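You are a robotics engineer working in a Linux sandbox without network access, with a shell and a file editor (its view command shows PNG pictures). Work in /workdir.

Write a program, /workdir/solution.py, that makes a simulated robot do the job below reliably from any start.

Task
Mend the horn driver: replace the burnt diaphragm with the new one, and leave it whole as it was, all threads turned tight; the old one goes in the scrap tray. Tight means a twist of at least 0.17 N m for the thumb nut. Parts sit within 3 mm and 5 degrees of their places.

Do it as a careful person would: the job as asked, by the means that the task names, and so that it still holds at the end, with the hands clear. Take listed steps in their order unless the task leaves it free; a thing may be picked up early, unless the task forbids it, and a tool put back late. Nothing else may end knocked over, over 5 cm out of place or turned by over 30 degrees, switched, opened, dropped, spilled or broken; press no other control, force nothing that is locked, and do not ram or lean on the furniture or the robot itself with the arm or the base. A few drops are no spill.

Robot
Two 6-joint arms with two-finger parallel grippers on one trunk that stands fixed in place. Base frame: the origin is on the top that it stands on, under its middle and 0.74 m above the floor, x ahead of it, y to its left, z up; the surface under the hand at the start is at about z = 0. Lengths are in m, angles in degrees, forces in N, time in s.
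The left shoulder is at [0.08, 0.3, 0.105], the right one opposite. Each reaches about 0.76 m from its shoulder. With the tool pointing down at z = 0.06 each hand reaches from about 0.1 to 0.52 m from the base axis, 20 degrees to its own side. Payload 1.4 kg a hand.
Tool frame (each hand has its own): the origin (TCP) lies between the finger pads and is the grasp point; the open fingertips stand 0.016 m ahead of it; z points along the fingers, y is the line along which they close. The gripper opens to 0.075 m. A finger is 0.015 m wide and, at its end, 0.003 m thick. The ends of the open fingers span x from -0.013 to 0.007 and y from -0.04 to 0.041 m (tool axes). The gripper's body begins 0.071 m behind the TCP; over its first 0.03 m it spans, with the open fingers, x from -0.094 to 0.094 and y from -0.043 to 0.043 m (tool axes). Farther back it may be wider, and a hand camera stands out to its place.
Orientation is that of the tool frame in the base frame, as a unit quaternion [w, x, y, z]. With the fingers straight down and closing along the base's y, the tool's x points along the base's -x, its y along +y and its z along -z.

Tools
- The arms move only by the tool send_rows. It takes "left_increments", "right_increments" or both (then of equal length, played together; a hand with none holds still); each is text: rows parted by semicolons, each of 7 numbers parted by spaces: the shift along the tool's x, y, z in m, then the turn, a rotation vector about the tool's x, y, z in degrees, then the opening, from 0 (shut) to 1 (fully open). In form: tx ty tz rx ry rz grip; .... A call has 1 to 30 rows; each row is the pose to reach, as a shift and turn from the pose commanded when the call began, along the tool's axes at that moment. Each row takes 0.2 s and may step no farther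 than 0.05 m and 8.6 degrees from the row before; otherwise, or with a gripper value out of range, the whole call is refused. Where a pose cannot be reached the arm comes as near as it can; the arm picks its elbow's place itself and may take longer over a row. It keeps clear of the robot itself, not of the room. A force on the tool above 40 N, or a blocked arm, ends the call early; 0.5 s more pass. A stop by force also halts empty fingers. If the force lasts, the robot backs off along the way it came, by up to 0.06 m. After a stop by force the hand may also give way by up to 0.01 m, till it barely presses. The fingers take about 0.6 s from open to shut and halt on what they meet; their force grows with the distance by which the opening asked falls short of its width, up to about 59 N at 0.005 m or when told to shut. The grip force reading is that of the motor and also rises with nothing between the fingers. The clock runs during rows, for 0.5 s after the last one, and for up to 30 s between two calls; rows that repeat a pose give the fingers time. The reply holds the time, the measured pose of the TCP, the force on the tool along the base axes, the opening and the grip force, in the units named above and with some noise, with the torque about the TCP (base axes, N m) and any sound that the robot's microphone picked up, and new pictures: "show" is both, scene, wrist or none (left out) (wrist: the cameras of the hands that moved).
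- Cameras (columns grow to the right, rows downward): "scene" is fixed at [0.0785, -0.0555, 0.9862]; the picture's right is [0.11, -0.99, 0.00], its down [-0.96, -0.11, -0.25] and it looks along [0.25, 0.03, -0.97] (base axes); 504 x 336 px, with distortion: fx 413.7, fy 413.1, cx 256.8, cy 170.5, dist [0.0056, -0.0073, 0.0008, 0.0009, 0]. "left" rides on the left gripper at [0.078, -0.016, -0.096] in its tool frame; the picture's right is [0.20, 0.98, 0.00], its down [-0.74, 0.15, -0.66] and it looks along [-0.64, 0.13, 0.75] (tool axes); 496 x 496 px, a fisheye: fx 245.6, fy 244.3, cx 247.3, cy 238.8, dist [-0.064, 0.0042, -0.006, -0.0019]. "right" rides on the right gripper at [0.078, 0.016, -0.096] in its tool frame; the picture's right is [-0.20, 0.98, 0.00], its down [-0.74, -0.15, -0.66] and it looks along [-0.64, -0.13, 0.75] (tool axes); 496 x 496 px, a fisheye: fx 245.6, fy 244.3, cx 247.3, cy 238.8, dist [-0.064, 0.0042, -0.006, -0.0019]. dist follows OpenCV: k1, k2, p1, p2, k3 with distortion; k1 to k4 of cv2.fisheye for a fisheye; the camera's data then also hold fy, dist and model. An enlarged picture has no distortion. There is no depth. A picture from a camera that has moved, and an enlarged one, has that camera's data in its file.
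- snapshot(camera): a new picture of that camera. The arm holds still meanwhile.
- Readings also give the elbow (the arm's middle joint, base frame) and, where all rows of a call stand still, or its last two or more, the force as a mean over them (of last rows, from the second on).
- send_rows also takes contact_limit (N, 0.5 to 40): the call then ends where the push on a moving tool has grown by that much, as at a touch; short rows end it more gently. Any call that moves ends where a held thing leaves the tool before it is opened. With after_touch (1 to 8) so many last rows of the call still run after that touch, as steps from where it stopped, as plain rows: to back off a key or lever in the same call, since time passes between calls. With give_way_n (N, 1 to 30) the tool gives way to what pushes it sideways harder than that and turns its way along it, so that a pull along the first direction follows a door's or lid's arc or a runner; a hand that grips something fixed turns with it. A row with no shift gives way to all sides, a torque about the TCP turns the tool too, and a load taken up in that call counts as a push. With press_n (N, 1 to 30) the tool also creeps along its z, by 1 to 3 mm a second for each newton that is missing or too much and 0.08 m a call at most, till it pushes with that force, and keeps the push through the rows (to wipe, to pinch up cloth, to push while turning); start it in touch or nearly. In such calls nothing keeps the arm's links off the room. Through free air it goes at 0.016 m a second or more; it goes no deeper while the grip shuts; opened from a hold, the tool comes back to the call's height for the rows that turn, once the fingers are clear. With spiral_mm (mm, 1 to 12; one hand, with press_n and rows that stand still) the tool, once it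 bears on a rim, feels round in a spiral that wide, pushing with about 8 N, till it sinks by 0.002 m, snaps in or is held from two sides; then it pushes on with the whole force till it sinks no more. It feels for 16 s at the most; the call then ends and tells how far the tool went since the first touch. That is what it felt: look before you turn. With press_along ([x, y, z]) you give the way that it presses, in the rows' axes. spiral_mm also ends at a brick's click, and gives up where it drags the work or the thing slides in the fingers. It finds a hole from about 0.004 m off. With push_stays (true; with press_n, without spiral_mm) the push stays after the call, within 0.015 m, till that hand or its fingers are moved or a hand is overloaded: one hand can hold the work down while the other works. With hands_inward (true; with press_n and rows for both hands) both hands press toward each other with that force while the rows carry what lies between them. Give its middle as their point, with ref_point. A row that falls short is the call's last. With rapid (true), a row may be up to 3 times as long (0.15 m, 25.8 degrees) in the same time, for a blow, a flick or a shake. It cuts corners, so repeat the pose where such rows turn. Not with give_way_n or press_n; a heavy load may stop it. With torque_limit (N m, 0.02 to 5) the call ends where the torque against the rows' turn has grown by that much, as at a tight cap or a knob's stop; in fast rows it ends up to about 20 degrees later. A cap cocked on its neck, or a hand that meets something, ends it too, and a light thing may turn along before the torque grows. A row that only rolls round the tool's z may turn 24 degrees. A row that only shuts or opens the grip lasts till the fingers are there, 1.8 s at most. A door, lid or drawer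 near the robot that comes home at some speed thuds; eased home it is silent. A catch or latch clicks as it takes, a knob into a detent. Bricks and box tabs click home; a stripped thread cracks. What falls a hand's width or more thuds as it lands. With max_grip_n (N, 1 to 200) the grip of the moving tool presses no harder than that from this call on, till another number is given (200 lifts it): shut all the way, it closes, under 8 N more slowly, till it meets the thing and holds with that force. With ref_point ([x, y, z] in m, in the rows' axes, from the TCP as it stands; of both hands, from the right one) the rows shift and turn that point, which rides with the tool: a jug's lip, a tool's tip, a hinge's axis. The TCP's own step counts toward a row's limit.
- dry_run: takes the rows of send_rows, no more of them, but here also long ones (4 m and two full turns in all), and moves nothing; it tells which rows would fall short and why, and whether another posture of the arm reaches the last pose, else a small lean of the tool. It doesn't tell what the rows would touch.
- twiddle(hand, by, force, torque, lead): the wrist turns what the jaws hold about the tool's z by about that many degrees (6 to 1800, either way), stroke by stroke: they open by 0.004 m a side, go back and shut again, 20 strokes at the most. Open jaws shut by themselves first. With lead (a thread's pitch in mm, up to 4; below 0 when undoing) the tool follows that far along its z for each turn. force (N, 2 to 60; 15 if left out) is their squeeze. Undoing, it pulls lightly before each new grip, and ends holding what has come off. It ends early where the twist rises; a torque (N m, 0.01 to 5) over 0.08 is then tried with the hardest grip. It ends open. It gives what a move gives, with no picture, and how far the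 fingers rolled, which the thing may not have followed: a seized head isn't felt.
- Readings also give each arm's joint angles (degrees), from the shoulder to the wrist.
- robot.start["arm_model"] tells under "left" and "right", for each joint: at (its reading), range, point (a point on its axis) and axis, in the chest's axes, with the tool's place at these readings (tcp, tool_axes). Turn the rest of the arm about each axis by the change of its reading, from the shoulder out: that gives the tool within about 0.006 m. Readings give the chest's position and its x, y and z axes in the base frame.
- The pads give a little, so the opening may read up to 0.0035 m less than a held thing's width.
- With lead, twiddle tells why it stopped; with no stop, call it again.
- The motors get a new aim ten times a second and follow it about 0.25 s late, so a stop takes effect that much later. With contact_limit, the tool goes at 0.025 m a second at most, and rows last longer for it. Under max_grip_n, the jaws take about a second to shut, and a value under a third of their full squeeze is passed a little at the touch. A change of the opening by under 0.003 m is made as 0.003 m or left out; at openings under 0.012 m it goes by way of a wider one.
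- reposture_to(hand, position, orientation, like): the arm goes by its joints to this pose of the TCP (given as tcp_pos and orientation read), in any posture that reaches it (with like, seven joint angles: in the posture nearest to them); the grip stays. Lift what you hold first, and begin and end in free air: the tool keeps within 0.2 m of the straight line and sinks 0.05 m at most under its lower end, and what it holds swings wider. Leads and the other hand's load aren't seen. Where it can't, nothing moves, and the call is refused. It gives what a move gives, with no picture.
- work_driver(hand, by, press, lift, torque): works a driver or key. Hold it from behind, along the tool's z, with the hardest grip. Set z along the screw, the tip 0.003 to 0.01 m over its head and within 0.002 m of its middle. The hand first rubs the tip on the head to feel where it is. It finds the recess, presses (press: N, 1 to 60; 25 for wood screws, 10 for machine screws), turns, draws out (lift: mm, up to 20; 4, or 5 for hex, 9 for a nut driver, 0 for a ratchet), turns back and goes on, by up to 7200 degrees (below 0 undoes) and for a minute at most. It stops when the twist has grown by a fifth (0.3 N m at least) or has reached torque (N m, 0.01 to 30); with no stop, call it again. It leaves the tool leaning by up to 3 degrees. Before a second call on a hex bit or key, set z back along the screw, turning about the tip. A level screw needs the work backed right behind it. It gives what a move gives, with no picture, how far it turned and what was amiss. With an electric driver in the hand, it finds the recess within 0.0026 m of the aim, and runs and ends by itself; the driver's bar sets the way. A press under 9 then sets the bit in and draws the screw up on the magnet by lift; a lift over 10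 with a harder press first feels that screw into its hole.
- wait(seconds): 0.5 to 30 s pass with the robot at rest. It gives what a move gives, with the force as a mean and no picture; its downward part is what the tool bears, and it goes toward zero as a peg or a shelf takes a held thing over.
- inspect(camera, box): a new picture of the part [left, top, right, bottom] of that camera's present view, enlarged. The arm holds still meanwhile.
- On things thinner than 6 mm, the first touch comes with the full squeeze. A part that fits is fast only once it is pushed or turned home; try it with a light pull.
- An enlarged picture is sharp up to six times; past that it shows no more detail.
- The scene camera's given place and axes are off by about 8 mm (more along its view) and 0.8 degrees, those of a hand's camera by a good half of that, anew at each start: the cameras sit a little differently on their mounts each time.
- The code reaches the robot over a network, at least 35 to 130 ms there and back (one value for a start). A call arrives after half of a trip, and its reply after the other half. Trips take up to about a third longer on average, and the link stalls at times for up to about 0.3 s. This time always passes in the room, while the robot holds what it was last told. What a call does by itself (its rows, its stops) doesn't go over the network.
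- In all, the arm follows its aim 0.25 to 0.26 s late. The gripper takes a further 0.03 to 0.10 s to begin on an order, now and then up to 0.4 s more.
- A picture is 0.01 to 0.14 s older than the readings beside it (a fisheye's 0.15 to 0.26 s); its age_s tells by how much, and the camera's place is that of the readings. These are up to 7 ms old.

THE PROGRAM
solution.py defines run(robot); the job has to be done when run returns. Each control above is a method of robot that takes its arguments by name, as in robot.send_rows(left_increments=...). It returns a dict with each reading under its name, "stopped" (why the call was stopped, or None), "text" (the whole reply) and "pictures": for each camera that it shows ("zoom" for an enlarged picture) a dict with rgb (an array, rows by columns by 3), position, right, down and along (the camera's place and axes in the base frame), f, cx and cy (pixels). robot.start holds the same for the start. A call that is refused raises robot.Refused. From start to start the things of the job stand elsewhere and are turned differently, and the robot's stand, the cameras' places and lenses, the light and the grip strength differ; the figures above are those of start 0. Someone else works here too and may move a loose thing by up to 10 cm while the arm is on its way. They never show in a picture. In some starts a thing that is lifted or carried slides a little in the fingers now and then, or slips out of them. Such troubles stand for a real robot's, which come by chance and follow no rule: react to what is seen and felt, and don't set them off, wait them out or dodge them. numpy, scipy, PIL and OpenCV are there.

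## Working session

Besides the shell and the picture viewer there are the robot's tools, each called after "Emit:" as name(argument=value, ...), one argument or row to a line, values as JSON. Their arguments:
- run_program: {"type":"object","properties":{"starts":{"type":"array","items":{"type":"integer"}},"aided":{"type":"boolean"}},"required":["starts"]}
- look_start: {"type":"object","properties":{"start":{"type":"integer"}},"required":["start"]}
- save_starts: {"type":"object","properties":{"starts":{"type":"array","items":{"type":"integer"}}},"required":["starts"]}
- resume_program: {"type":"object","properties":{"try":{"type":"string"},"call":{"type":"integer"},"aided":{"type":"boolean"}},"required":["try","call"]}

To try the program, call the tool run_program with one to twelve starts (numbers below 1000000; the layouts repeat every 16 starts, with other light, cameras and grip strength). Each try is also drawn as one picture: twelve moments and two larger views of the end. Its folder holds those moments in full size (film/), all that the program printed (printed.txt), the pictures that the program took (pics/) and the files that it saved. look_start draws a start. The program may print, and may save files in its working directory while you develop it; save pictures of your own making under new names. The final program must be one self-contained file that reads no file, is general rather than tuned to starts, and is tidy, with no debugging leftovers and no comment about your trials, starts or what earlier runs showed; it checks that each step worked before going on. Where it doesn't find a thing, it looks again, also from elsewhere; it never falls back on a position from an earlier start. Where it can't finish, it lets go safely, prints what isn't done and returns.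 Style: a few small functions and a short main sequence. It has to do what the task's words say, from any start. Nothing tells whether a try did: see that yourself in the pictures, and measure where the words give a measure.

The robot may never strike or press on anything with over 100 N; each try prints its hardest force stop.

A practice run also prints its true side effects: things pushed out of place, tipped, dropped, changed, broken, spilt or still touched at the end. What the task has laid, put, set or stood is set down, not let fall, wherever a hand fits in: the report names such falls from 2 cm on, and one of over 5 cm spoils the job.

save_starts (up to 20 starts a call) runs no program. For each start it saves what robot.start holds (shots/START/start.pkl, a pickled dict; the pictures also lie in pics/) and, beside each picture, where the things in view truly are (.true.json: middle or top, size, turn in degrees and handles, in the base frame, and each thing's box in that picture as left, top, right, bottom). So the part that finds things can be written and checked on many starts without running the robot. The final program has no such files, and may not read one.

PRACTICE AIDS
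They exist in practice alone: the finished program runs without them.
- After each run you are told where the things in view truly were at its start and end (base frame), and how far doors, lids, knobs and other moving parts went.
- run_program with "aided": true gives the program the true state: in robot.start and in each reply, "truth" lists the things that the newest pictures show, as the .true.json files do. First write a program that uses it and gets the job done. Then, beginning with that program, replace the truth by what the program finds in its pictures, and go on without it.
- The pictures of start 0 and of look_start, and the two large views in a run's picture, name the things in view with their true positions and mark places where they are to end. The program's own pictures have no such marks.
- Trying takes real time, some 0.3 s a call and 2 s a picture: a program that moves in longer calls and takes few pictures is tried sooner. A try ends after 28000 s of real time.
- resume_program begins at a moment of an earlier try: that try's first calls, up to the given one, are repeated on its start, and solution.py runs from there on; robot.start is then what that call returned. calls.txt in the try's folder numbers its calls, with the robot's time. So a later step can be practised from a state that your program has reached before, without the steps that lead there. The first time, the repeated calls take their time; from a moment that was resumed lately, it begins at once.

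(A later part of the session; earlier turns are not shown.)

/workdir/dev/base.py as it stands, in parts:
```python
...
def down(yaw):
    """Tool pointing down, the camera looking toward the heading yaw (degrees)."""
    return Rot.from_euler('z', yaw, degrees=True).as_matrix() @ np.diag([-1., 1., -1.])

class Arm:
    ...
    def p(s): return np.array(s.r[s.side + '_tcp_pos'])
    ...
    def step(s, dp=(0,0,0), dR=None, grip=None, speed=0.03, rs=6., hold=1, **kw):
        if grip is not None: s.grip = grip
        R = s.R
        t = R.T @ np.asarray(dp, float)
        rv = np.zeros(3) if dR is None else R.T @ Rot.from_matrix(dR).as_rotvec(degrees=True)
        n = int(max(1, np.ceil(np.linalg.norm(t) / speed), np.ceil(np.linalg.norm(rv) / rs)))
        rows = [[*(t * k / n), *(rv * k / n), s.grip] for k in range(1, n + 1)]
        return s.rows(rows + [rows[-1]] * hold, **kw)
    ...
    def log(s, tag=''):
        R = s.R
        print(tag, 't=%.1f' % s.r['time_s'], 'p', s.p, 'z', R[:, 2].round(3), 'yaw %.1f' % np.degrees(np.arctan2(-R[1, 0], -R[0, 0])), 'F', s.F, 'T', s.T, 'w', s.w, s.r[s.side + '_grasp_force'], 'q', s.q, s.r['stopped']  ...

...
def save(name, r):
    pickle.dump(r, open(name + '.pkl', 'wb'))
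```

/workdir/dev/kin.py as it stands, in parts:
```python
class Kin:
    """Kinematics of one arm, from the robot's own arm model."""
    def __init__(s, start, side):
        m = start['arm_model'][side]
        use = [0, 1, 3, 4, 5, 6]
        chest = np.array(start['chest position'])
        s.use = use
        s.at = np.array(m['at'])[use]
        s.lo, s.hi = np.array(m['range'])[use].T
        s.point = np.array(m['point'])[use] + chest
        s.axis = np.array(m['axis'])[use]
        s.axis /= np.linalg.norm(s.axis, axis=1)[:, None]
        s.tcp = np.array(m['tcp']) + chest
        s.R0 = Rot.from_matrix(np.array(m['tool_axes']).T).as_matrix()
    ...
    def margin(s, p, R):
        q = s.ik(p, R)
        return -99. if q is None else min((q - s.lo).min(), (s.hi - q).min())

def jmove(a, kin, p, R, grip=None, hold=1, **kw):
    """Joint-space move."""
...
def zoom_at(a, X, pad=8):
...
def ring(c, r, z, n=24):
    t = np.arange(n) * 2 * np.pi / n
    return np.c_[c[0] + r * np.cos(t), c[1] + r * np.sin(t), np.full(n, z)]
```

View /workdir/v/b.png

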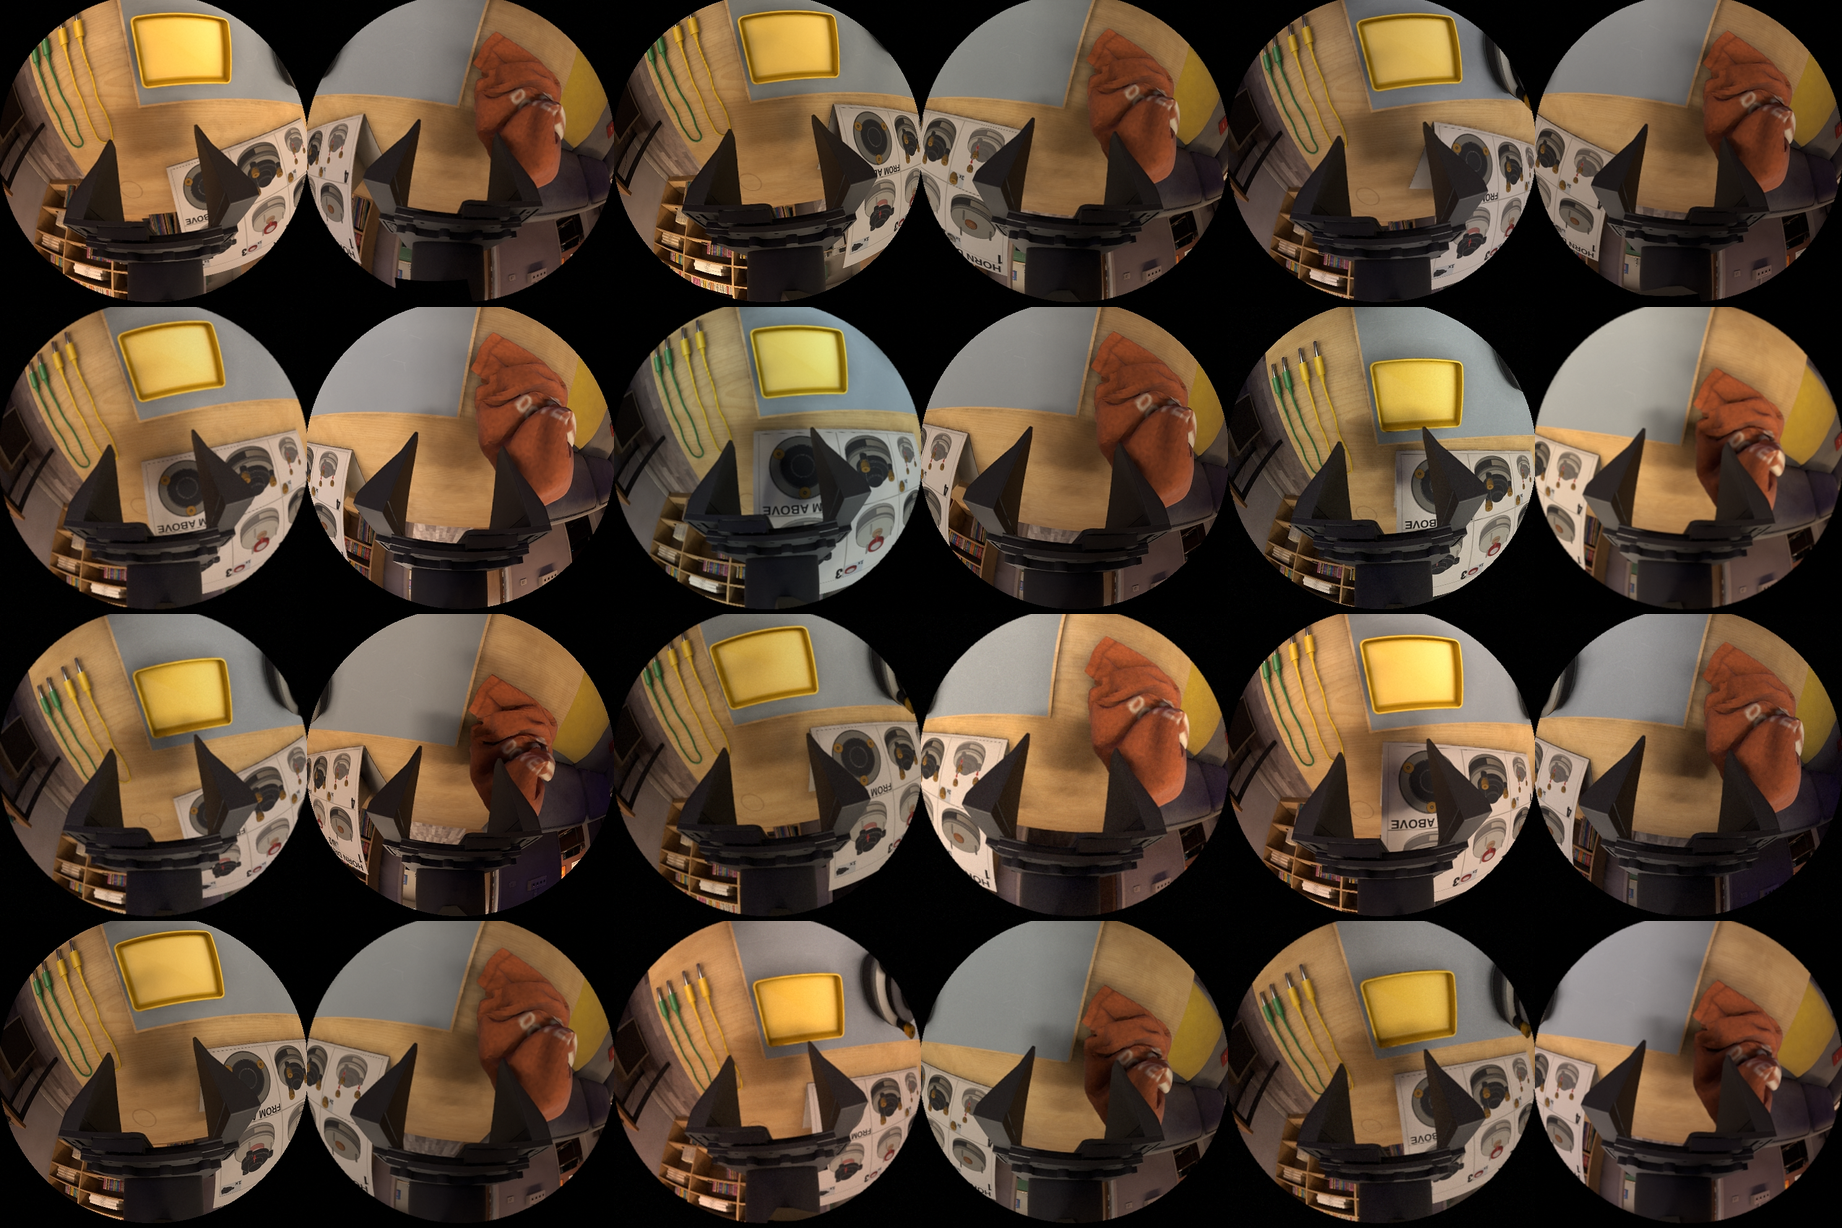

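```bash
cd /workdir; cat > dev/vis.py <<'EOF'

def pose(R=np.eye(3), t=(0, 0, 0)):
    T = np.eye(4); T[:3, :3] = R; T[:3, 3] = t
    return T
def apply(T, X): return np.asarray(X) @ T[:3, :3].T + T[:3, 3]
def rotv(v): return cv2.Rodrigues(np.asarray(v, float))[0]
def rotz(deg): return rotv([0, 0, np.radians(deg)])
def twist(x): return pose(rotv(x[3:]), x[:3])
inv = np.linalg.inv

class View:
    def __init__(s, pic):
        s.pic = pic
        s.T = pose(Rot.from_matrix(np.array([pic['right'], pic['down'], pic['along']]).T).as_matrix(), pic['position'])
        s.rgb = pic['rgb']
        s.img = cv2.GaussianBlur(np.sqrt(s.rgb.astype(np.float32) + 4) * 16, (0, 0), 0.8)
    def project(s, c):
        pic = s.pic
        f, fy = pic['f'], pic.get('fy', pic['f'])
        if pic.get('model') == 'fisheye':
            r = np.hypot(c[..., 0], c[..., 1]); th = np.arctan2(r, c[..., 2]); k = pic['dist']
            d = th * (1 + k[0] * th**2 + k[1] * th**4 + k[2] * th**6 + k[3] * th**8) / np.maximum(r, 1e-9)
        else:
            d = 1 / np.maximum(c[..., 2], 1e-3)
        return np.stack([pic['cx'] + f * c[..., 0] * d, pic['cy'] + fy * c[..., 1] * d], -1)
    def sample(s, uv, img=None):
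        uv = uv.astype(np.float32)
        return cv2.remap(s.img if img is None else img, uv[..., 0], uv[..., 1], cv2.INTER_LINEAR, borderMode=cv2.BORDER_REPLICATE)
    def inside(s, uv, m=3):
        h, w = s.rgb.shape[:2]
        return (uv[..., 0] > m) & (uv[..., 0] < w - 1 - m) & (uv[..., 1] > m) & (uv[..., 1] < h - 1 - m)

def outline(solids, eye, step=0.002):
    """Points and tangents of the edges of upright cylinders (x, y, r, z0, z1, which edges)."""
    P, D, K = [], [], []
    for k, (x, y, r, z0, z1, which) in enumerate(solids):
        n = max(12, int(2 * np.pi * r / step))
        t = np.arange(n) * 2 * np.pi / n
        for z, e in ((z1, 't'), (z0, 'b')):
            if e in which:
                P.append(np.c_[x + r * np.cos(t), y + r * np.sin(t), np.full(n, z)]); D.append(np.c_[-np.sin(t), np.cos(t), 0 * t]); K += [(k, 'tbs'.index(e))] * n
        d = np.hypot(eye[0] - x, eye[1] - y)
        if 's' in which and d > r * 1.1:
            m = max(2, int((z1 - z0) / step))
            for sg in (1, -1):
                t = np.arctan2(eye[1] - y, eye[0] - x) + sg * np.arccos(r / d)
                P.append(np.c_[np.full(m, x + r * np.cos(t)), np.full(m, y + r * np.sin(t)), z0 + (np.arange(m) + .5) / m * (z1 - z0)]); D.append(np.tile([0, 0, sg], (m, 1))); K += [(k, 2)] * m
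    return np.vstack(P), np.vstack(D), np.array(K)

def hidden(P, eye, solids, grow=-0.0003):
    S = np.array([s[:5] for s in solids])
    d = (eye - P)[:, None, :]
    o = P[:, None, :2] - S[None, :, :2]
    a = (d[..., :2] ** 2).sum(-1) + 1e-12
    b = (o * d[..., :2]).sum(-1)
    disc = b * b - a * ((o * o).sum(-1) - (S[:, 2] + grow) ** 2)
    root = np.sqrt(np.maximum(disc, 0))
    dz = np.where(np.abs(d[..., 2]) < 1e-9, 1e-9, d[..., 2])
    za, zb = (S[:, 3] - grow - P[:, None, 2]) / dz, (S[:, 4] + grow - P[:, None, 2]) / dz
    lo = np.maximum(np.maximum((-b - root) / a, np.minimum(za, zb)), 0)
    hi = np.minimum(np.minimum((-b + root) / a, np.maximum(za, zb)), 1)
    return ((disc > 0) & (hi > lo)).any(1)

def seen_edges(view, solids, T, step=0.002):
    """T: object in the camera frame."""
    eye = inv(T)[:3, 3]
    P, D, K = outline(solids, eye, step)
    C = apply(T, P)
    uv = view.project(C)
    ok = ~hidden(P, eye, solids) & view.inside(uv) & (C[:, 2] > 0.02)
    if getattr(view, 'mask', None) is not None:
        ok &= view.sample(uv[None], view.mask)[0] < 0.5
    P, D, K, uv = P[ok], D[ok], K[ok], uv[ok]
    t = view.project(apply(T, P + 1e-4 * D)) - uv
    t /= np.linalg.norm(t, axis=1)[:, None] + 1e-12
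    return P, uv, t, K

def profiles(view, uv, t, reach):
    n = np.c_[t[:, 1], -t[:, 0]]
    s = np.arange(-reach - 1, reach + 2)
    grid = uv[:, None] + s[None, :, None] * n[:, None]
    v = sum(view.sample(grid + k * t[:, None]) for k in (-1.5, 0, 1.5)) / 3
    return np.linalg.norm(v[:, 2:] - v[:, :-2], axis=2), n

def match(view, uv, t, reach):
    g, n = profiles(view, uv, t, reach)
    s = np.arange(-reach + 1, reach)
    c = g[:, 1:-1]
    peak = (c >= g[:, 2:]) & (c > g[:, :-2])
    sc = peak * np.sqrt(c) * np.exp(-0.5 * (s / (0.5 * reach)) ** 2)
    i = sc.argmax(1); j = np.arange(len(i))
    a, b, c = g[j, i], g[j, i + 1], g[j, i + 2]
    d = s[i] + 0.5 * (a - c) / np.minimum(a - 2 * b + c, -1e-6)
    w = np.clip((b - 4) / 16, 0, 1) * peak[j, i]
    return np.where(w > 0, d, 0), w, n

def fit(view, solids, T, sigma, reaches=(12, 9, 6, 4, 3, 3), step=0.002):
    T0 = T
    for reach in reaches:
        P, uv, t, K = seen_edges(view, solids, T, step)
        if len(P) < 8: return T, 0.
        d, w, n = match(view, uv, t, reach)
        J = np.stack([((view.project(apply(T @ twist(e), P)) - uv) * n).sum(1) for e in np.eye(6) * 1e-5], 1) / 1e-5
        E = inv(T0) @ T
        x0 = np.r_[E[:3, 3], cv2.Rodrigues(E[:3, :3])[0].ravel()]
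        L = np.diag(4 / np.asarray(sigma) ** 2)
        x = np.zeros(6)
        for c in (reach * .6, reach * .4, reach * .25, reach * .2):
            ww = w / (1 + ((d - J @ x) / c) ** 2) ** 2
            x = np.linalg.solve(J.T @ (J * ww[:, None]) + L, J.T @ (ww * d) - L @ x0)
        T = T @ twist(x)
    return T, float(np.mean(w * (np.abs(d - J @ x) < 1.0)))

def search(view, solids, T, shifts, step=0.004, blur=2.0):
    """Best of the shifted poses by oriented gradient."""
    P, uv, t, K = seen_edges(view, solids, T, step)
    im = cv2.GaussianBlur(view.img, (0, 0), blur)
    gx, gy = cv2.Sobel(im, -1, 1, 0) / 8, cv2.Sobel(im, -1, 0, 1) / 8
    xx, yy, xy = (gx * gx).sum(2), (gy * gy).sum(2), (gx * gy).sum(2)
    m = xx + yy
    k = 1 / (m + 4.0)
    field = np.dstack([(xx - yy) * k, 2 * xy * k])
    want = np.c_[t[:, 1] ** 2 - t[:, 0] ** 2, -2 * t[:, 0] * t[:, 1]]
    Q = view.project(apply(T, P[None] + shifts[:, None])).astype(np.float32)
    sc = (cv2.remap(field, Q[..., 0], Q[..., 1], cv2.INTER_LINEAR) * want).sum(2).mean(1)
    i = sc.argmax()
    return T @ pose(t=shifts[i]), sc[i]

def grid(*axes):
    return np.stack(np.meshgrid(*[np.arange(-n, n + 1) * s for n, s in axes], indexing='ij'), -1).reshape(-1, len(axes))

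def draw(view, solids, T, im=None, col=(0, 255, 0), k=2):
    if im is None: im = cv2.resize((255 * (view.rgb / 255.) ** 0.6).astype(np.uint8), None, fx=k, fy=k, interpolation=cv2.INTER_CUBIC)
    P, uv, t, K = seen_edges(view, solids, T)
    for u in uv: cv2.circle(im, tuple(int(round(((v + .5) * k - .5) * 16)) for v in u), 14, col, -1, cv2.LINE_AA, 4)
    return im

STUDS = [(0.058 * np.cos(a), 0.058 * np.sin(a)) for a in np.radians([0, 120, 240])]
EOF
cat > t3.py <<'EOF'
exec(open('dev/base.py').read()); exec(open('dev/kin.py').read()); exec(open('dev/vis.py').read())
MAG=[(0,0,.072,.020,.050,'tbs'),(0,0,.070,.050,.058,'t')]
COV=[(0,0,.050,.058,.076,'tbs'),(0,0,.024,.076,.098,'tbs')]+[(x,y,.0105,.058,.076,'bs') for x,y in STUDS]
NUT=[(x,y,.0122,.084,.096,'tbs') for x,y in STUDS]+[(x,y,.003,.095,.096,'t') for x,y in STUDS]
M=MAG+COV+NUT
W=pose(rotz(5),[.3,.004,0])
ims=[];res=[]
for n in range(20):
    r=pickle.load(open('runs/004_start0/g%02d.pkl'%n,'rb'))
    v=View(r['pictures']['zoom'])
    T=inv(v.T)@W
    T1,s1=search(v,M,T,grid((12,.002),(12,.002),(4,.004)))
    T2,q=fit(v,M,T1,[.02]*3+[.1]*3)
    E=W@inv(v.T@T2)
    print(n,round(s1,2),round(q,2),(v.T@T2)[:3,3]*1000-W[:3,3]*1000,np.degrees(cv2.Rodrigues(E[:3,:3])[0].ravel()))
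    res.append(T2)
    if n in (0,4,5,11): ims.append(draw(v,M,T2))
pickle.dump(res,open('v/T004.pkl','wb'))
cv2.imwrite('v/a.png',cv2.resize(np.vstack([np.hstack(ims[:2]),np.hstack(ims[2:])])[:,:,::-1],None,fx=.8,fy=.8,interpolation=cv2.INTER_AREA))
EOF
time python3 t3.py
```

```text
0 0.6 0.47 [ -4.1758 -12.9772  -2.4454] [ 1.1638 -2.8132 -0.23  ]
1 0.63 0.5 [ -3.5777 -11.5585  -3.9538] [ 1.0446 -2.9988 -0.2704]
2 0.55 0.48 [ -3.3634 -14.3417   0.8511] [ 1.226  -3.1315 -0.1708]
3 0.59 0.55 [ -2.7434 -15.7072   1.2969] [ 1.0911 -2.9231 -0.4278]
4 0.7 0.67 [ -0.3646 -17.3561  -0.134 ] [ 1.637  -2.9163 -0.4102]
5 0.56 0.5 [ -1.3104 -16.2073   0.7528] [ 1.0537 -3.1258 -0.0827]
6 0.58 0.49 [ -4.6842 -13.0557   1.0044] [ 1.1828 -3.1391 -0.2889]
7 0.56 0.51 [ -3.6582 -10.7624   1.4957] [ 0.7516 -3.1126 -0.0771]
8 0.62 0.6 [-2.7958 -9.7987  0.6301] [ 0.7333 -3.2438 -0.0646]
9 0.54 0.47 [ -4.5647 -12.6526  -2.1405] [ 1.1267 -2.7947 -0.316 ]
10 0.4 0.48 [ -1.6788 -32.7146  12.846 ] [4.4339 3.3237 1.8255]
11 0.32 0.42 [  0.6777 -32.5297  15.6791] [4.5893 4.2356 1.1957]
12 0.46 0.45 [ -0.7315 -30.881    6.2091] [3.9135 3.2485 1.6633]
13 0.51 0.59 [  0.4572 -28.2569   8.1701] [4.2278 3.7504 1.5001]
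14 0.5 0.65 [  1.8231 -27.6937   7.3101] [3.8591 3.8752 1.4937]
15 0.35 0.31 [  0.5149 -28.4763   2.1621] [1.1812 3.4397 1.5388]
16 0.52 0.43 [ -0.3717 -30.1883   6.4437] [3.8675 3.2328 1.6444]
17 0.44 0.46 [ -1.8415 -33.8656   8.3494] [4.725  3.8103 1.7348]
18 0.37 0.31 [ -5.4538 -29.6764  13.4392] [ 1.2089  1.1674 -0.039 ]
19 0.41 0.47 [  0.0179 -31.5635  12.7986] [4.4067 3.438  1.5134]
real	0m5.077s
user	0m4.417s
sys	0m0.891s
```

View /workdir/v/a.png

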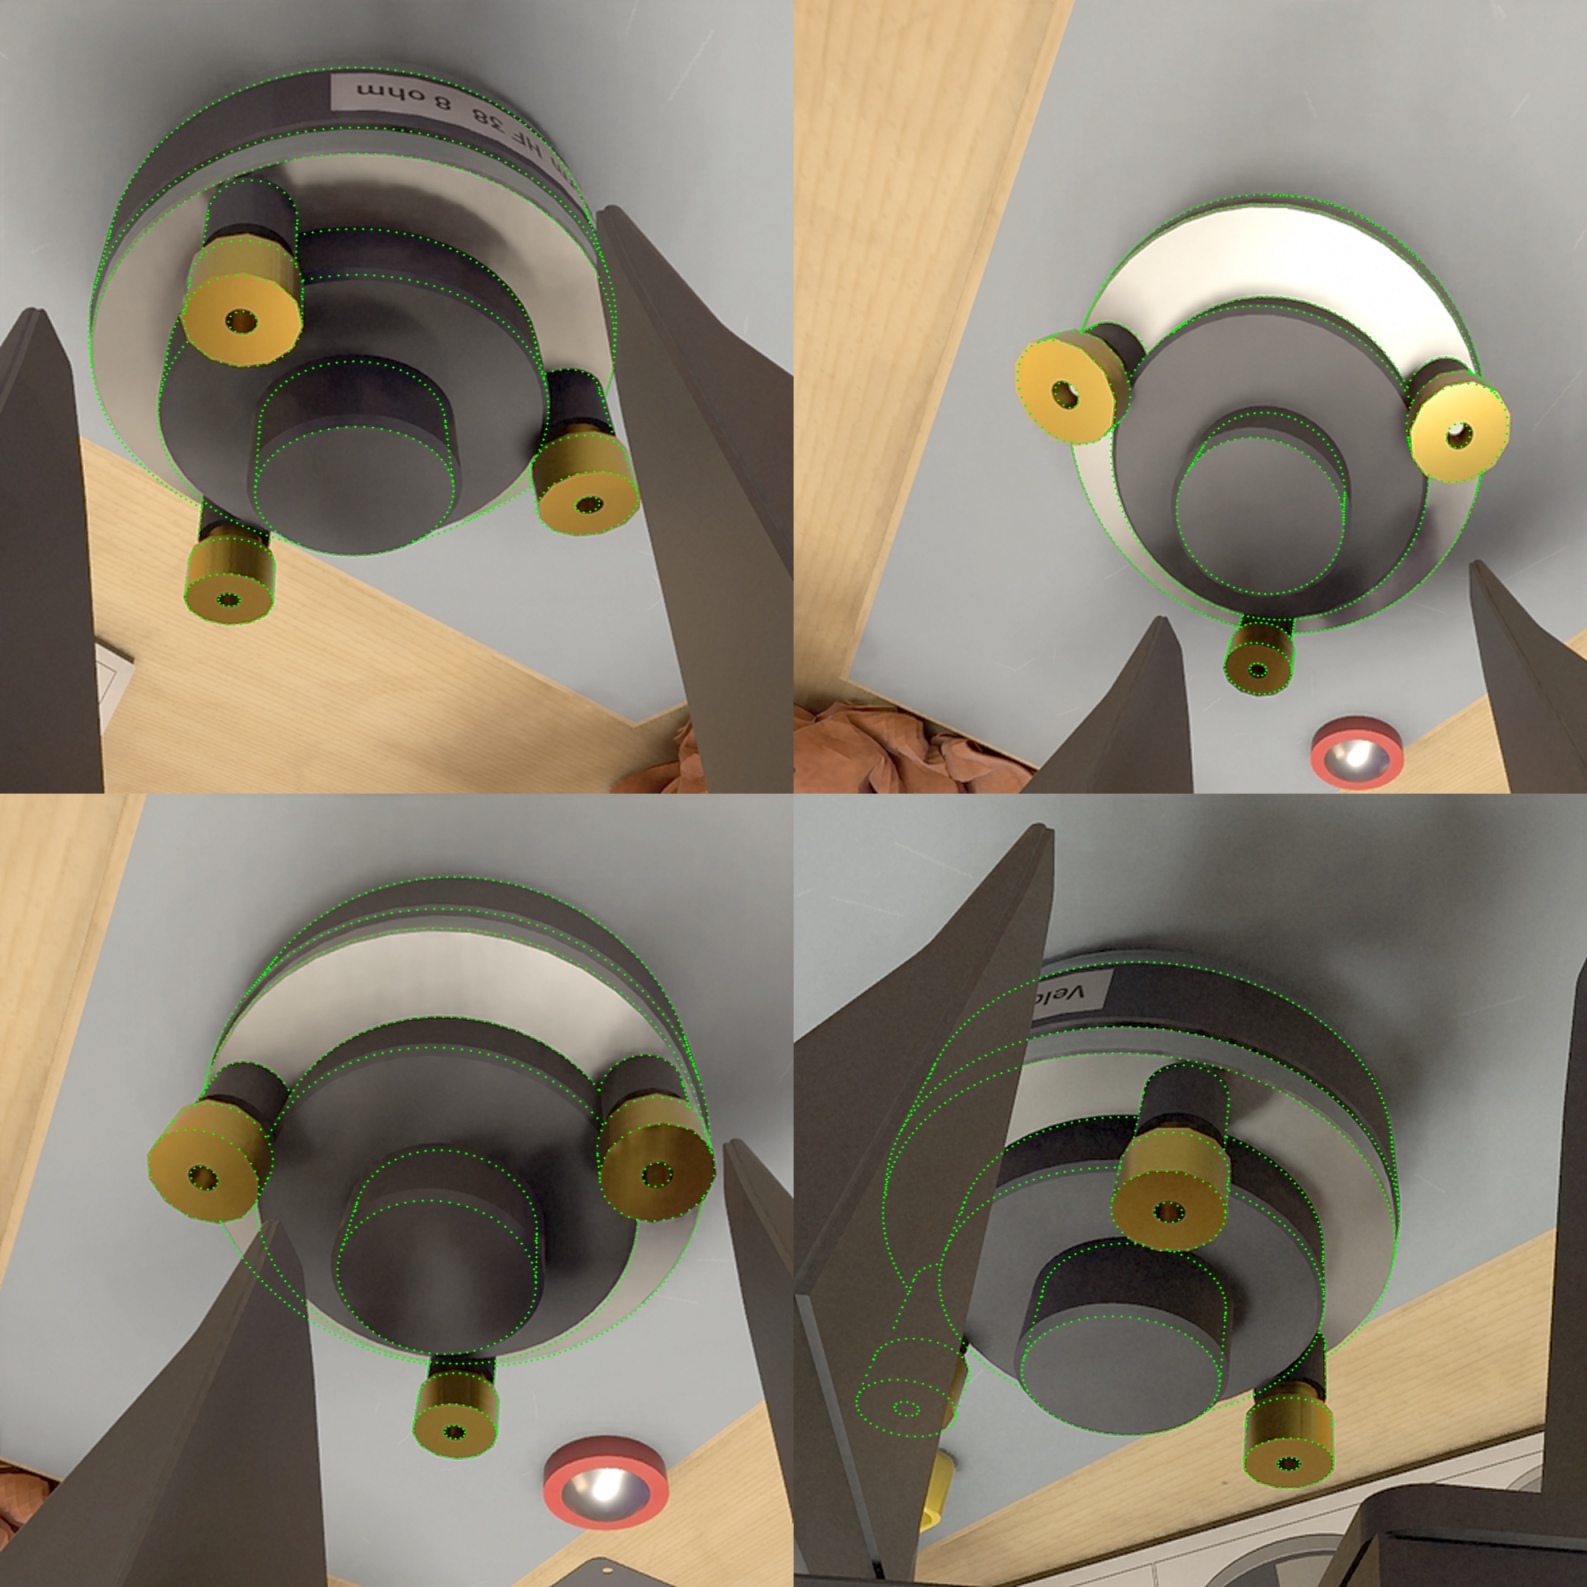

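```bash
cd /workdir; cat > hough.py <<'EOF'
def hough(views, Ts, centres, rs, zs, solids=None, n=72):
    acc=np.zeros((len(zs),len(rs))); cnt=np.zeros_like(acc)
    t=np.arange(n)*2*np.pi/n
    Z,Rr,Tt=np.meshgrid(zs,rs,t,indexing='ij')
    for v,T in zip(views,Ts):
        gx,gy=cv2.Sobel(v.img,-1,1,0)/8,cv2.Sobel(v.img,-1,0,1)/8
        xx,yy,xy=(gx*gx).sum(2),(gy*gy).sum(2),(gx*gy).sum(2)
        m=np.sqrt(xx+yy); 
        k=1/(m+1e-3)/(cv2.GaussianBlur(m,(0,0),2.5)+1.0)
        field=np.dstack([(xx-yy)*k,2*xy*k])
        for c in centres:
            P=np.stack([c[0]+Rr*np.cos(Tt),c[1]+Rr*np.sin(Tt),Z],-1).reshape(-1,n,3)
            D=np.stack([-np.sin(Tt),np.cos(Tt),0*Z],-1).reshape(-1,n,3)
            uv=v.project(apply(T,P)); tt=v.project(apply(T,P+1e-4*D))-uv; tt/=np.linalg.norm(tt,axis=-1,keepdims=True)
            want=np.stack([tt[...,1]**2-tt[...,0]**2,-2*tt[...,0]*tt[...,1]],-1)
            f=np.vstack([v.sample(uv[i:i+20000],field) for i in range(0,len(uv),20000)])
            ok=v.inside(uv)
            acc+=(np.maximum((f*want).sum(-1),0)**2*ok).sum(1).reshape(acc.shape); cnt+=ok.sum(1).reshape(acc.shape)
    return acc/np.maximum(cnt,1)
def peaks(A,rs,zs,k=14):
    from scipy.ndimage import maximum_filter
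    m=(A==maximum_filter(A,7)); idx=np.argwhere(m); idx=idx[np.argsort(-A[m])][:k]
    return [(round(float(rs[j])*1000,2),round(float(zs[i])*1000,2),round(float(A[i,j]),2)) for i,j in idx]
def himg(A,k=3):
    return cv2.applyColorMap(cv2.resize((255*(A[::-1]/A.max())**.8).astype(np.uint8),None,fx=k,fy=k,interpolation=cv2.INTER_CUBIC),cv2.COLORMAP_INFERNO)
EOF
cat > t4.py <<'EOF'
exec(open('dev/base.py').read()); exec(open('dev/kin.py').read()); exec(open('dev/vis.py').read()); exec(open('hough.py').read())
Ts=pickle.load(open('v/T004.pkl','rb'))
ids=[n for n in range(20) if n not in (15,18)]
views=[View(pickle.load(open('runs/004_start0/g%02d.pkl'%n,'rb'))['pictures']['zoom']) for n in ids]; Ts=[Ts[n] for n in ids]
rs=np.arange(0.015,0.078,0.00025); zs=np.arange(0.008,0.104,0.0004)
A=hough(views,Ts,[(0,0)],rs,zs,n=48); print(peaks(A,rs,zs))
rs2=np.arange(0.001,0.016,0.00015); zs2=np.arange(0.054,0.102,0.0002)
B=hough(views,Ts,STUDS,rs2,zs2,n=24); print(peaks(B,rs2,zs2))
a,b=himg(A),himg(B); h=min(len(a),len(b))
cv2.imwrite('v/a.png',np.hstack([a[:h],b[:h]]))
EOF
time python3 t4.py
```

```text
[(26.25, 96.4, 2.14), (24.0, 98.0, 2.1), (50.25, 74.0, 2.1), (69.5, 58.4, 1.9), (48.25, 76.4, 1.46), (26.0, 76.0, 1.32), (50.0, 57.6, 1.2), (71.75, 55.2, 1.01), (72.5, 48.0, 0.9), (70.25, 48.0, 0.89), (70.5, 50.0, 0.87), (72.0, 20.4, 0.82), (72.25, 23.2, 0.81), (72.0, 50.8, 0.78)]
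[(3.25, 96.2, 2.58), (12.25, 96.2, 2.34), (12.4, 83.0, 0.91), (10.6, 58.0, 0.86), (10.45, 75.4, 0.6), (1.0, 94.4, 0.46), (7.75, 100.0, 0.45), (2.2, 88.0, 0.42), (1.0, 99.4, 0.39), (12.55, 89.2, 0.39), (8.05, 92.6, 0.36), (8.35, 76.0, 0.34), (1.6, 89.6, 0.33), (10.75, 68.6, 0.32)]
real	0m13.886s
user	0m12.583s
sys	0m1.660s
```

View /workdir/v/a.png

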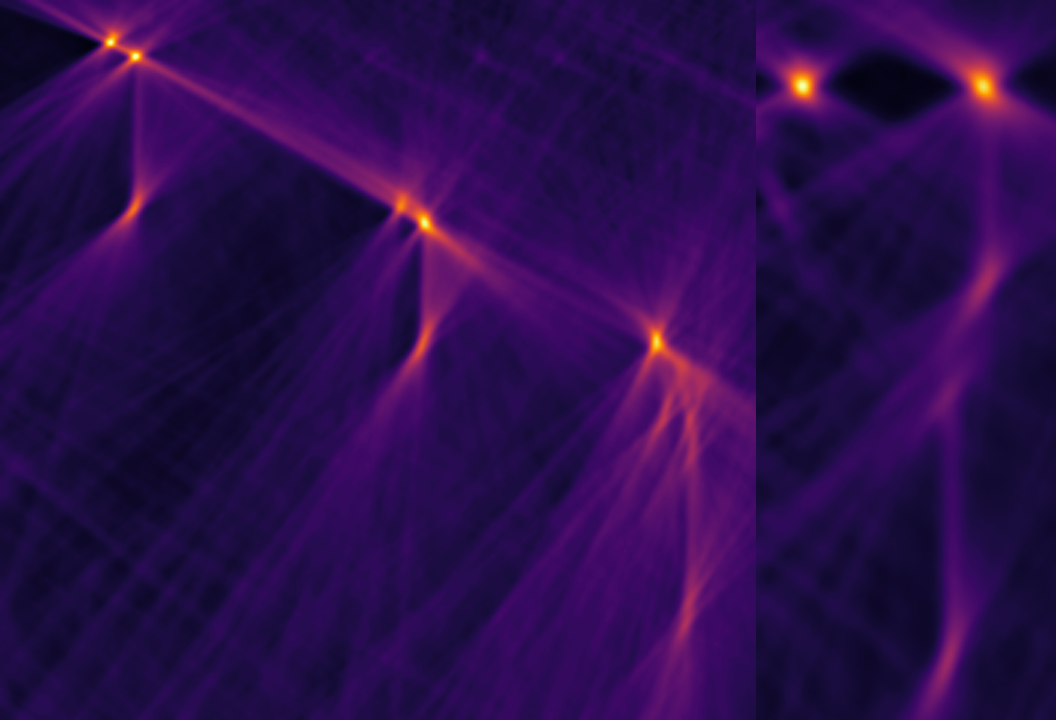

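```bash
cd /workdir; cat >> dev/vis.py <<'EOF'
MAGNET = [(0, 0, .072, .020, .048, 'tbs'), (0, 0, .070, .048, .057, 'ts'), (0, 0, .069, .057, .058, 't')]
COVER = [(0, 0, .050, .058, .074, 'tbs'), (0, 0, .048, .074, .076, 't'), (0, 0, .026, .076, .096, 'tbs'), (0, 0, .024, .096, .098, 't')] + [(x, y, .0105, .058, .076, 'tbs') for x, y in STUDS]
def nut_at(x, y, z):
    return [(x, y, .0122, z + .007, z + .020, 'tbs'), (x, y, .0032, z + .019, z + .020, 't'), (x, y, .0083, z, z + .007, 'bs')]
WHOLE = MAGNET + COVER + sum((nut_at(x, y, .076) for x, y in STUDS), [])
EOF
cat > dev/e3.py <<'EOF'
def run(robot):
    a = Arm(robot, 'right'); ka = Kin(robot.start, 'right')
    b = Arm(robot, 'left'); kb = Kin(robot.start, 'left')
    jmove(b, kb, np.array([.32, .29, .155]), down(0))
    jmove(a, ka, np.array([.32, -.29, .155]), down(0))
    n = 0
    for arm in (a, b):
        for g in (1, .7, .33, 0):
            arm.step(grip=g, hold=5)
            r = robot.inspect(camera=arm.side, box=[150, 160, 350, 360])
            r['pictures'].update(robot.snapshot(camera=arm.side)['pictures'])
            save('f%02d' % n, r); n += 1
    jmove(b, kb, np.array([.2, .10, .15]), down(-50), grip=.6)
    pa = np.array([.21, -.02, .20])
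    jmove(a, ka, np.array([.2, -.15, .16]), down(45))
    for yaw in (-90, -45, 0):
        jmove(b, kb, np.array([.2, .08, .15]), down(yaw), grip=.6)
        R = rotv([np.radians(45), 0, 0]) @ down(90)
        print(ka.margin(np.array([.2, -.02, .16]), R))
        jmove(a, ka, np.array([.2, -.02, .16]), R, grip=1)
        a.log(); b.log()
        save('f%02d' % n, zoom_at(a, np.r_[ring(b.p, .035, b.p[2] - .03), ring(b.p, .035, b.p[2] + .05)])); n += 1
EOF
cat dev/base.py dev/kin.py dev/vis.py dev/e3.py > solution.py
python3 - <<'EOF'
import pickle,numpy as np,cv2
ims=[]
for side in ('right','left'):
    row=[]
    for s in range(10):
        im=pickle.load(open(f'/workdir/shots/{s}/start.pkl','rb'))['pictures'][side]['rgb']
        a,b=(im[205:240,165:200],im[180:215,303:338]) if side=='right' else (im[183:218,160:195],im[205:240,298:333])
        t=cv2.resize(np.vstack([a,b]),None,fx=4,fy=4,interpolation=cv2.INTER_CUBIC); t[:,::70]=255; t[::70]=255
        row.append(t)
    ims.append(np.hstack(row))
cv2.imwrite('/workdir/v/b.png',np.vstack(ims)[:,:,::-1])
EOF
```

```text
(no output)
```

Emit:
run_program(
  starts=[0],
)

```text
start 0: the program ran to its end; ended at 33 s after 40 calls; force stops 0; side effects: none; picture: runs/005_start0/film.png
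truly, at the start (base frame, m): horn driver magnet middle [0.3, 0.004, 0.05], turned -85.0 degrees; new diaphragm middle [0.147, 0.128, 0.023], turned 25.0 degrees; back cover middle [0.309, 0.005, 0.078], turned -85.0 degrees; thumb nut middle [0.358, 0.009, 0.086], turned -85.0 degrees; thumb nut middle [0.267, 0.052, 0.086], turned -85.0 degrees; thumb nut middle [0.276, -0.048, 0.086], turned -85.0 degrees; scrap top [0.33, -0.245, 0.016], turned -90.0 degrees; orange band t-shirt middle [0.394, 0.395, 0.039], its own corners (two of the hem, then the upper outer ends) [[0.396, 0.325, 0.001], [0.362, 0.404, 0.002], [0.491, 0.406, 0.001], [0.324, 0.337, 0.001]], the middle of its top edge [0.452, 0.468, 0.009], 17% lying open; scrap tray middle [0.33, -0.245, 0.025], turned -90.0 degrees; yellow patch lead middle [0.391, -0.395, 0.003]; yellow patch plug middle [0.257, -0.381, 0.007], turned -101.0 degrees; green patch lead middle [0.391, -0.46, 0.003]; yellow patch plug middle [0.257, -0.409, 0.007], turned -167.0 degrees; green patch plug middle [0.257, -0.446, 0.007], turned -127.0 degrees; green patch plug middle [0.257, -0.474, 0.007], turned -100.0 degrees; horn driver leaflet middle [0.599, -0.14, 0.133], turned -101.0 degrees
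truly, at the end (base frame, m): horn driver magnet middle [0.3, 0.004, 0.05], turned -85.0 degrees; new diaphragm middle [0.147, 0.128, 0.023], turned 25.0 degrees; back cover middle [0.309, 0.005, 0.078], turned -85.0 degrees; thumb nut middle [0.358, 0.009, 0.086], turned -85.0 degrees; thumb nut middle [0.267, 0.052, 0.086], turned -85.0 degrees; thumb nut middle [0.276, -0.048, 0.086], turned -85.0 degrees; scrap top [0.33, -0.245, 0.016], turned -90.0 degrees; driver board middle [0.27, -0.01, 0.006], turned -90.0 degrees; scrap tray middle [0.33, -0.245, 0.025], turned -90.0 degrees; yellow patch plug middle [0.257, -0.381, 0.007], turned -101.0 degrees; yellow patch plug middle [0.257, -0.409, 0.007], turned -167.0 degrees; green patch plug middle [0.257, -0.446, 0.007], turned -127.0 degrees; orange band t-shirt middle [0.394, 0.395, 0.039], its own corners (two of the hem, then the upper outer ends) [[0.396, 0.325, 0.001], [0.362, 0.404, 0.002], [0.491, 0.406, 0.001], [0.324, 0.337, 0.001]], the middle of its top edge [0.451, 0.468, 0.009], 17% lying open; yellow patch lead middle [0.391, -0.395, 0.003]; green patch plug middle [0.257, -0.474, 0.007], turned -100.0 degrees; blue patch lead middle [0.05, -0.465, 0.003]
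48.583849478944494
 t=30.0 p [ 0.1885 -0.1601  0.1673] z [-0.034 -0.027 -0.999] yaw 45.2 F [-0.2  0.   1.1] T [-0.12  0.11  0.  ] w 0.0748 0.1 q [ 46.7  -5.5   0.  100.7  87.3  89.6   1.6] 
 t=29.1 p [0.2052 0.0908 0.1516] z [-0.     0.011 -1.   ] yaw -87.9 F [ 1.7  2.5 -0.3] T [ 0.03  0.03 -0.02] w 0.0445 0.1 q [ 60.1   5.2   0.   93.2  82.2  90.3 -27.8] 
48.583849478944494
 t=31.6 p [ 0.1884 -0.16    0.1672] z [-0.035 -0.025 -0.999] yaw 45.2 F [ 0.8 -0.5  0.8] T [-0.13  0.1   0.01] w 0.0748 0.0 q [ 46.7  -5.5   0.  100.7  87.2  89.5   1.6] 
 t=30.9 p [0.2049 0.0905 0.1517] z [-0.     0.011 -1.   ] yaw -88.1 F [ 1.5  2.6 -1.3] T [0.   0.06 0.01] w 0.0445 0.2 q [ 60.1   5.2   0.   93.2  82.2  90.3 -27.8] 
48.583849478944494
 t=33.3 p [ 0.1884 -0.1601  0.1672] z [-0.035 -0.025 -0.999] yaw 45.2 F [ 0.1 -0.8  0.4] T [-0.13  0.12  0.  ] w 0.0748 0.1 q [ 46.7  -5.5   0.  100.7  87.2  89.5   1.6] 
 t=32.5 p [0.2048 0.0904 0.1517] z [-0.002  0.01  -1.   ] yaw -87.9 F [ 2.8  3.1 -1. ] T [0.   0.02 0.02] w 0.0445 0.0 q [ 60.1   5.2   0.   93.2  82.2  90.2 -27.8]
```

View /workdir/v/b.png

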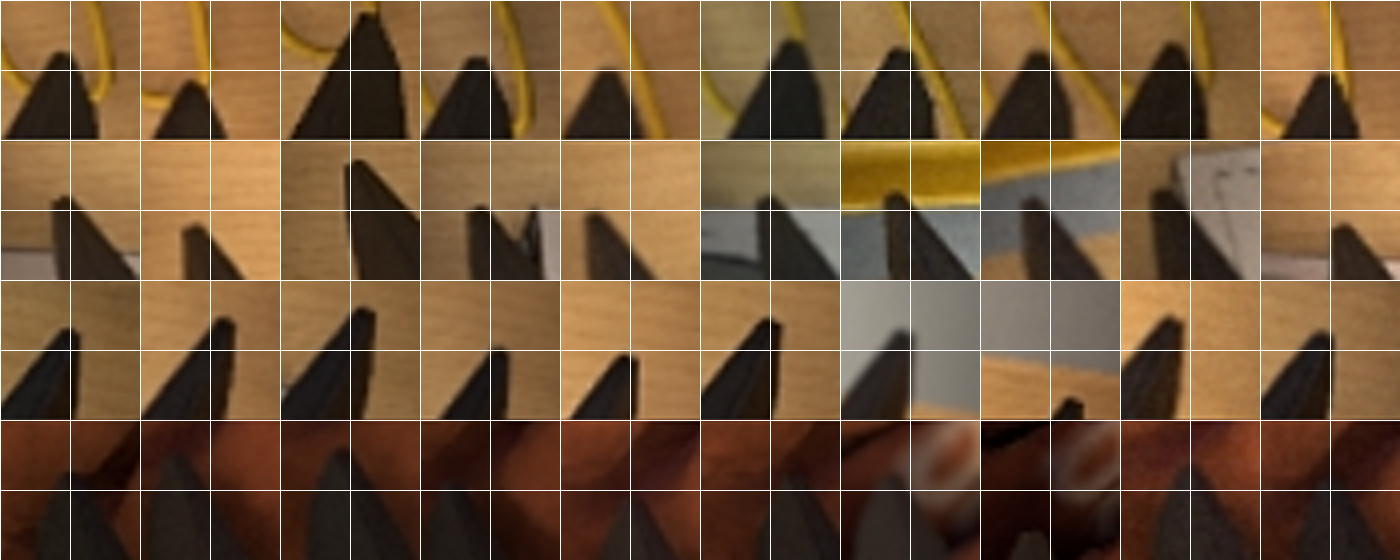

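```bash
cd /workdir; cat > t5.py <<'EOF'
exec(open('dev/base.py').read())
ims=[]
for n in (0,1,2,3,4,5,6,7,8):
    r=pickle.load(open('runs/005_start0/f%02d.pkl'%n,'rb'))
    im=np.zeros((496,496,3),np.uint8); p=r['pictures']['zoom']['rgb']; im[:p.shape[0],:p.shape[1]]=p
    ims.append((255*(im/255.)**.55).astype(np.uint8))
print(r['text'], r.keys())
cv2.imwrite('v/a.png',np.vstack([np.hstack([ims[0],ims[2],ims[3]]),np.hstack([ims[4],ims[6],ims[8]])])[:,:,::-1])
EOF
python3 t5.py; tail -22 runs/005_start0/calls.txt | cut -c1-200; cat runs/005_start0/printed.txt | head -3
```

```text
1.03 times; it has an f, cx and cy of its own dict_keys(['stopped', 'text', '1.03 times; it has an f, cx and cy of its own', 'pictures'])
19 15.6 s inspect
20 15.7 s snapshot
21 17.6 s send_rows
22 17.7 s inspect
23 17.7 s snapshot
24 19.7 s send_rows
25 19.8 s inspect
26 19.8 s snapshot
27 23.4 s send_rows
28 26.6 s send_rows
29 29.1 s send_rows
30 30.0 s send_rows
31 30.0 s snapshot
32 30.1 s inspect
33 30.9 s send_rows
34 31.6 s send_rows
35 31.7 s snapshot
36 31.8 s inspect
37 32.5 s send_rows
38 33.3 s send_rows
39 33.4 s snapshot
40 33.4 s inspect
48.583849478944494
 t=30.0 p [ 0.1885 -0.1601  0.1673] z [-0.034 -0.027 -0.999] yaw 45.2 F [-0.2  0.   1.1] T [-0.12  0.11  0.  ] w 0.0748 0.1 q [ 46.7  -5.5   0.  100.7  87.3  89.6   1.6] 
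 t=29.1 p [0.2052 0.0908 0.1516] z [-0.     0.011 -1.   ] yaw -87.9 F [ 1.7  2.5 -0.3] T [ 0.03  0.03 -0.02] w 0.0445 0.1 q [ 60.1   5.2   0.   93.2  82.2  90.3 -27.8] 
```

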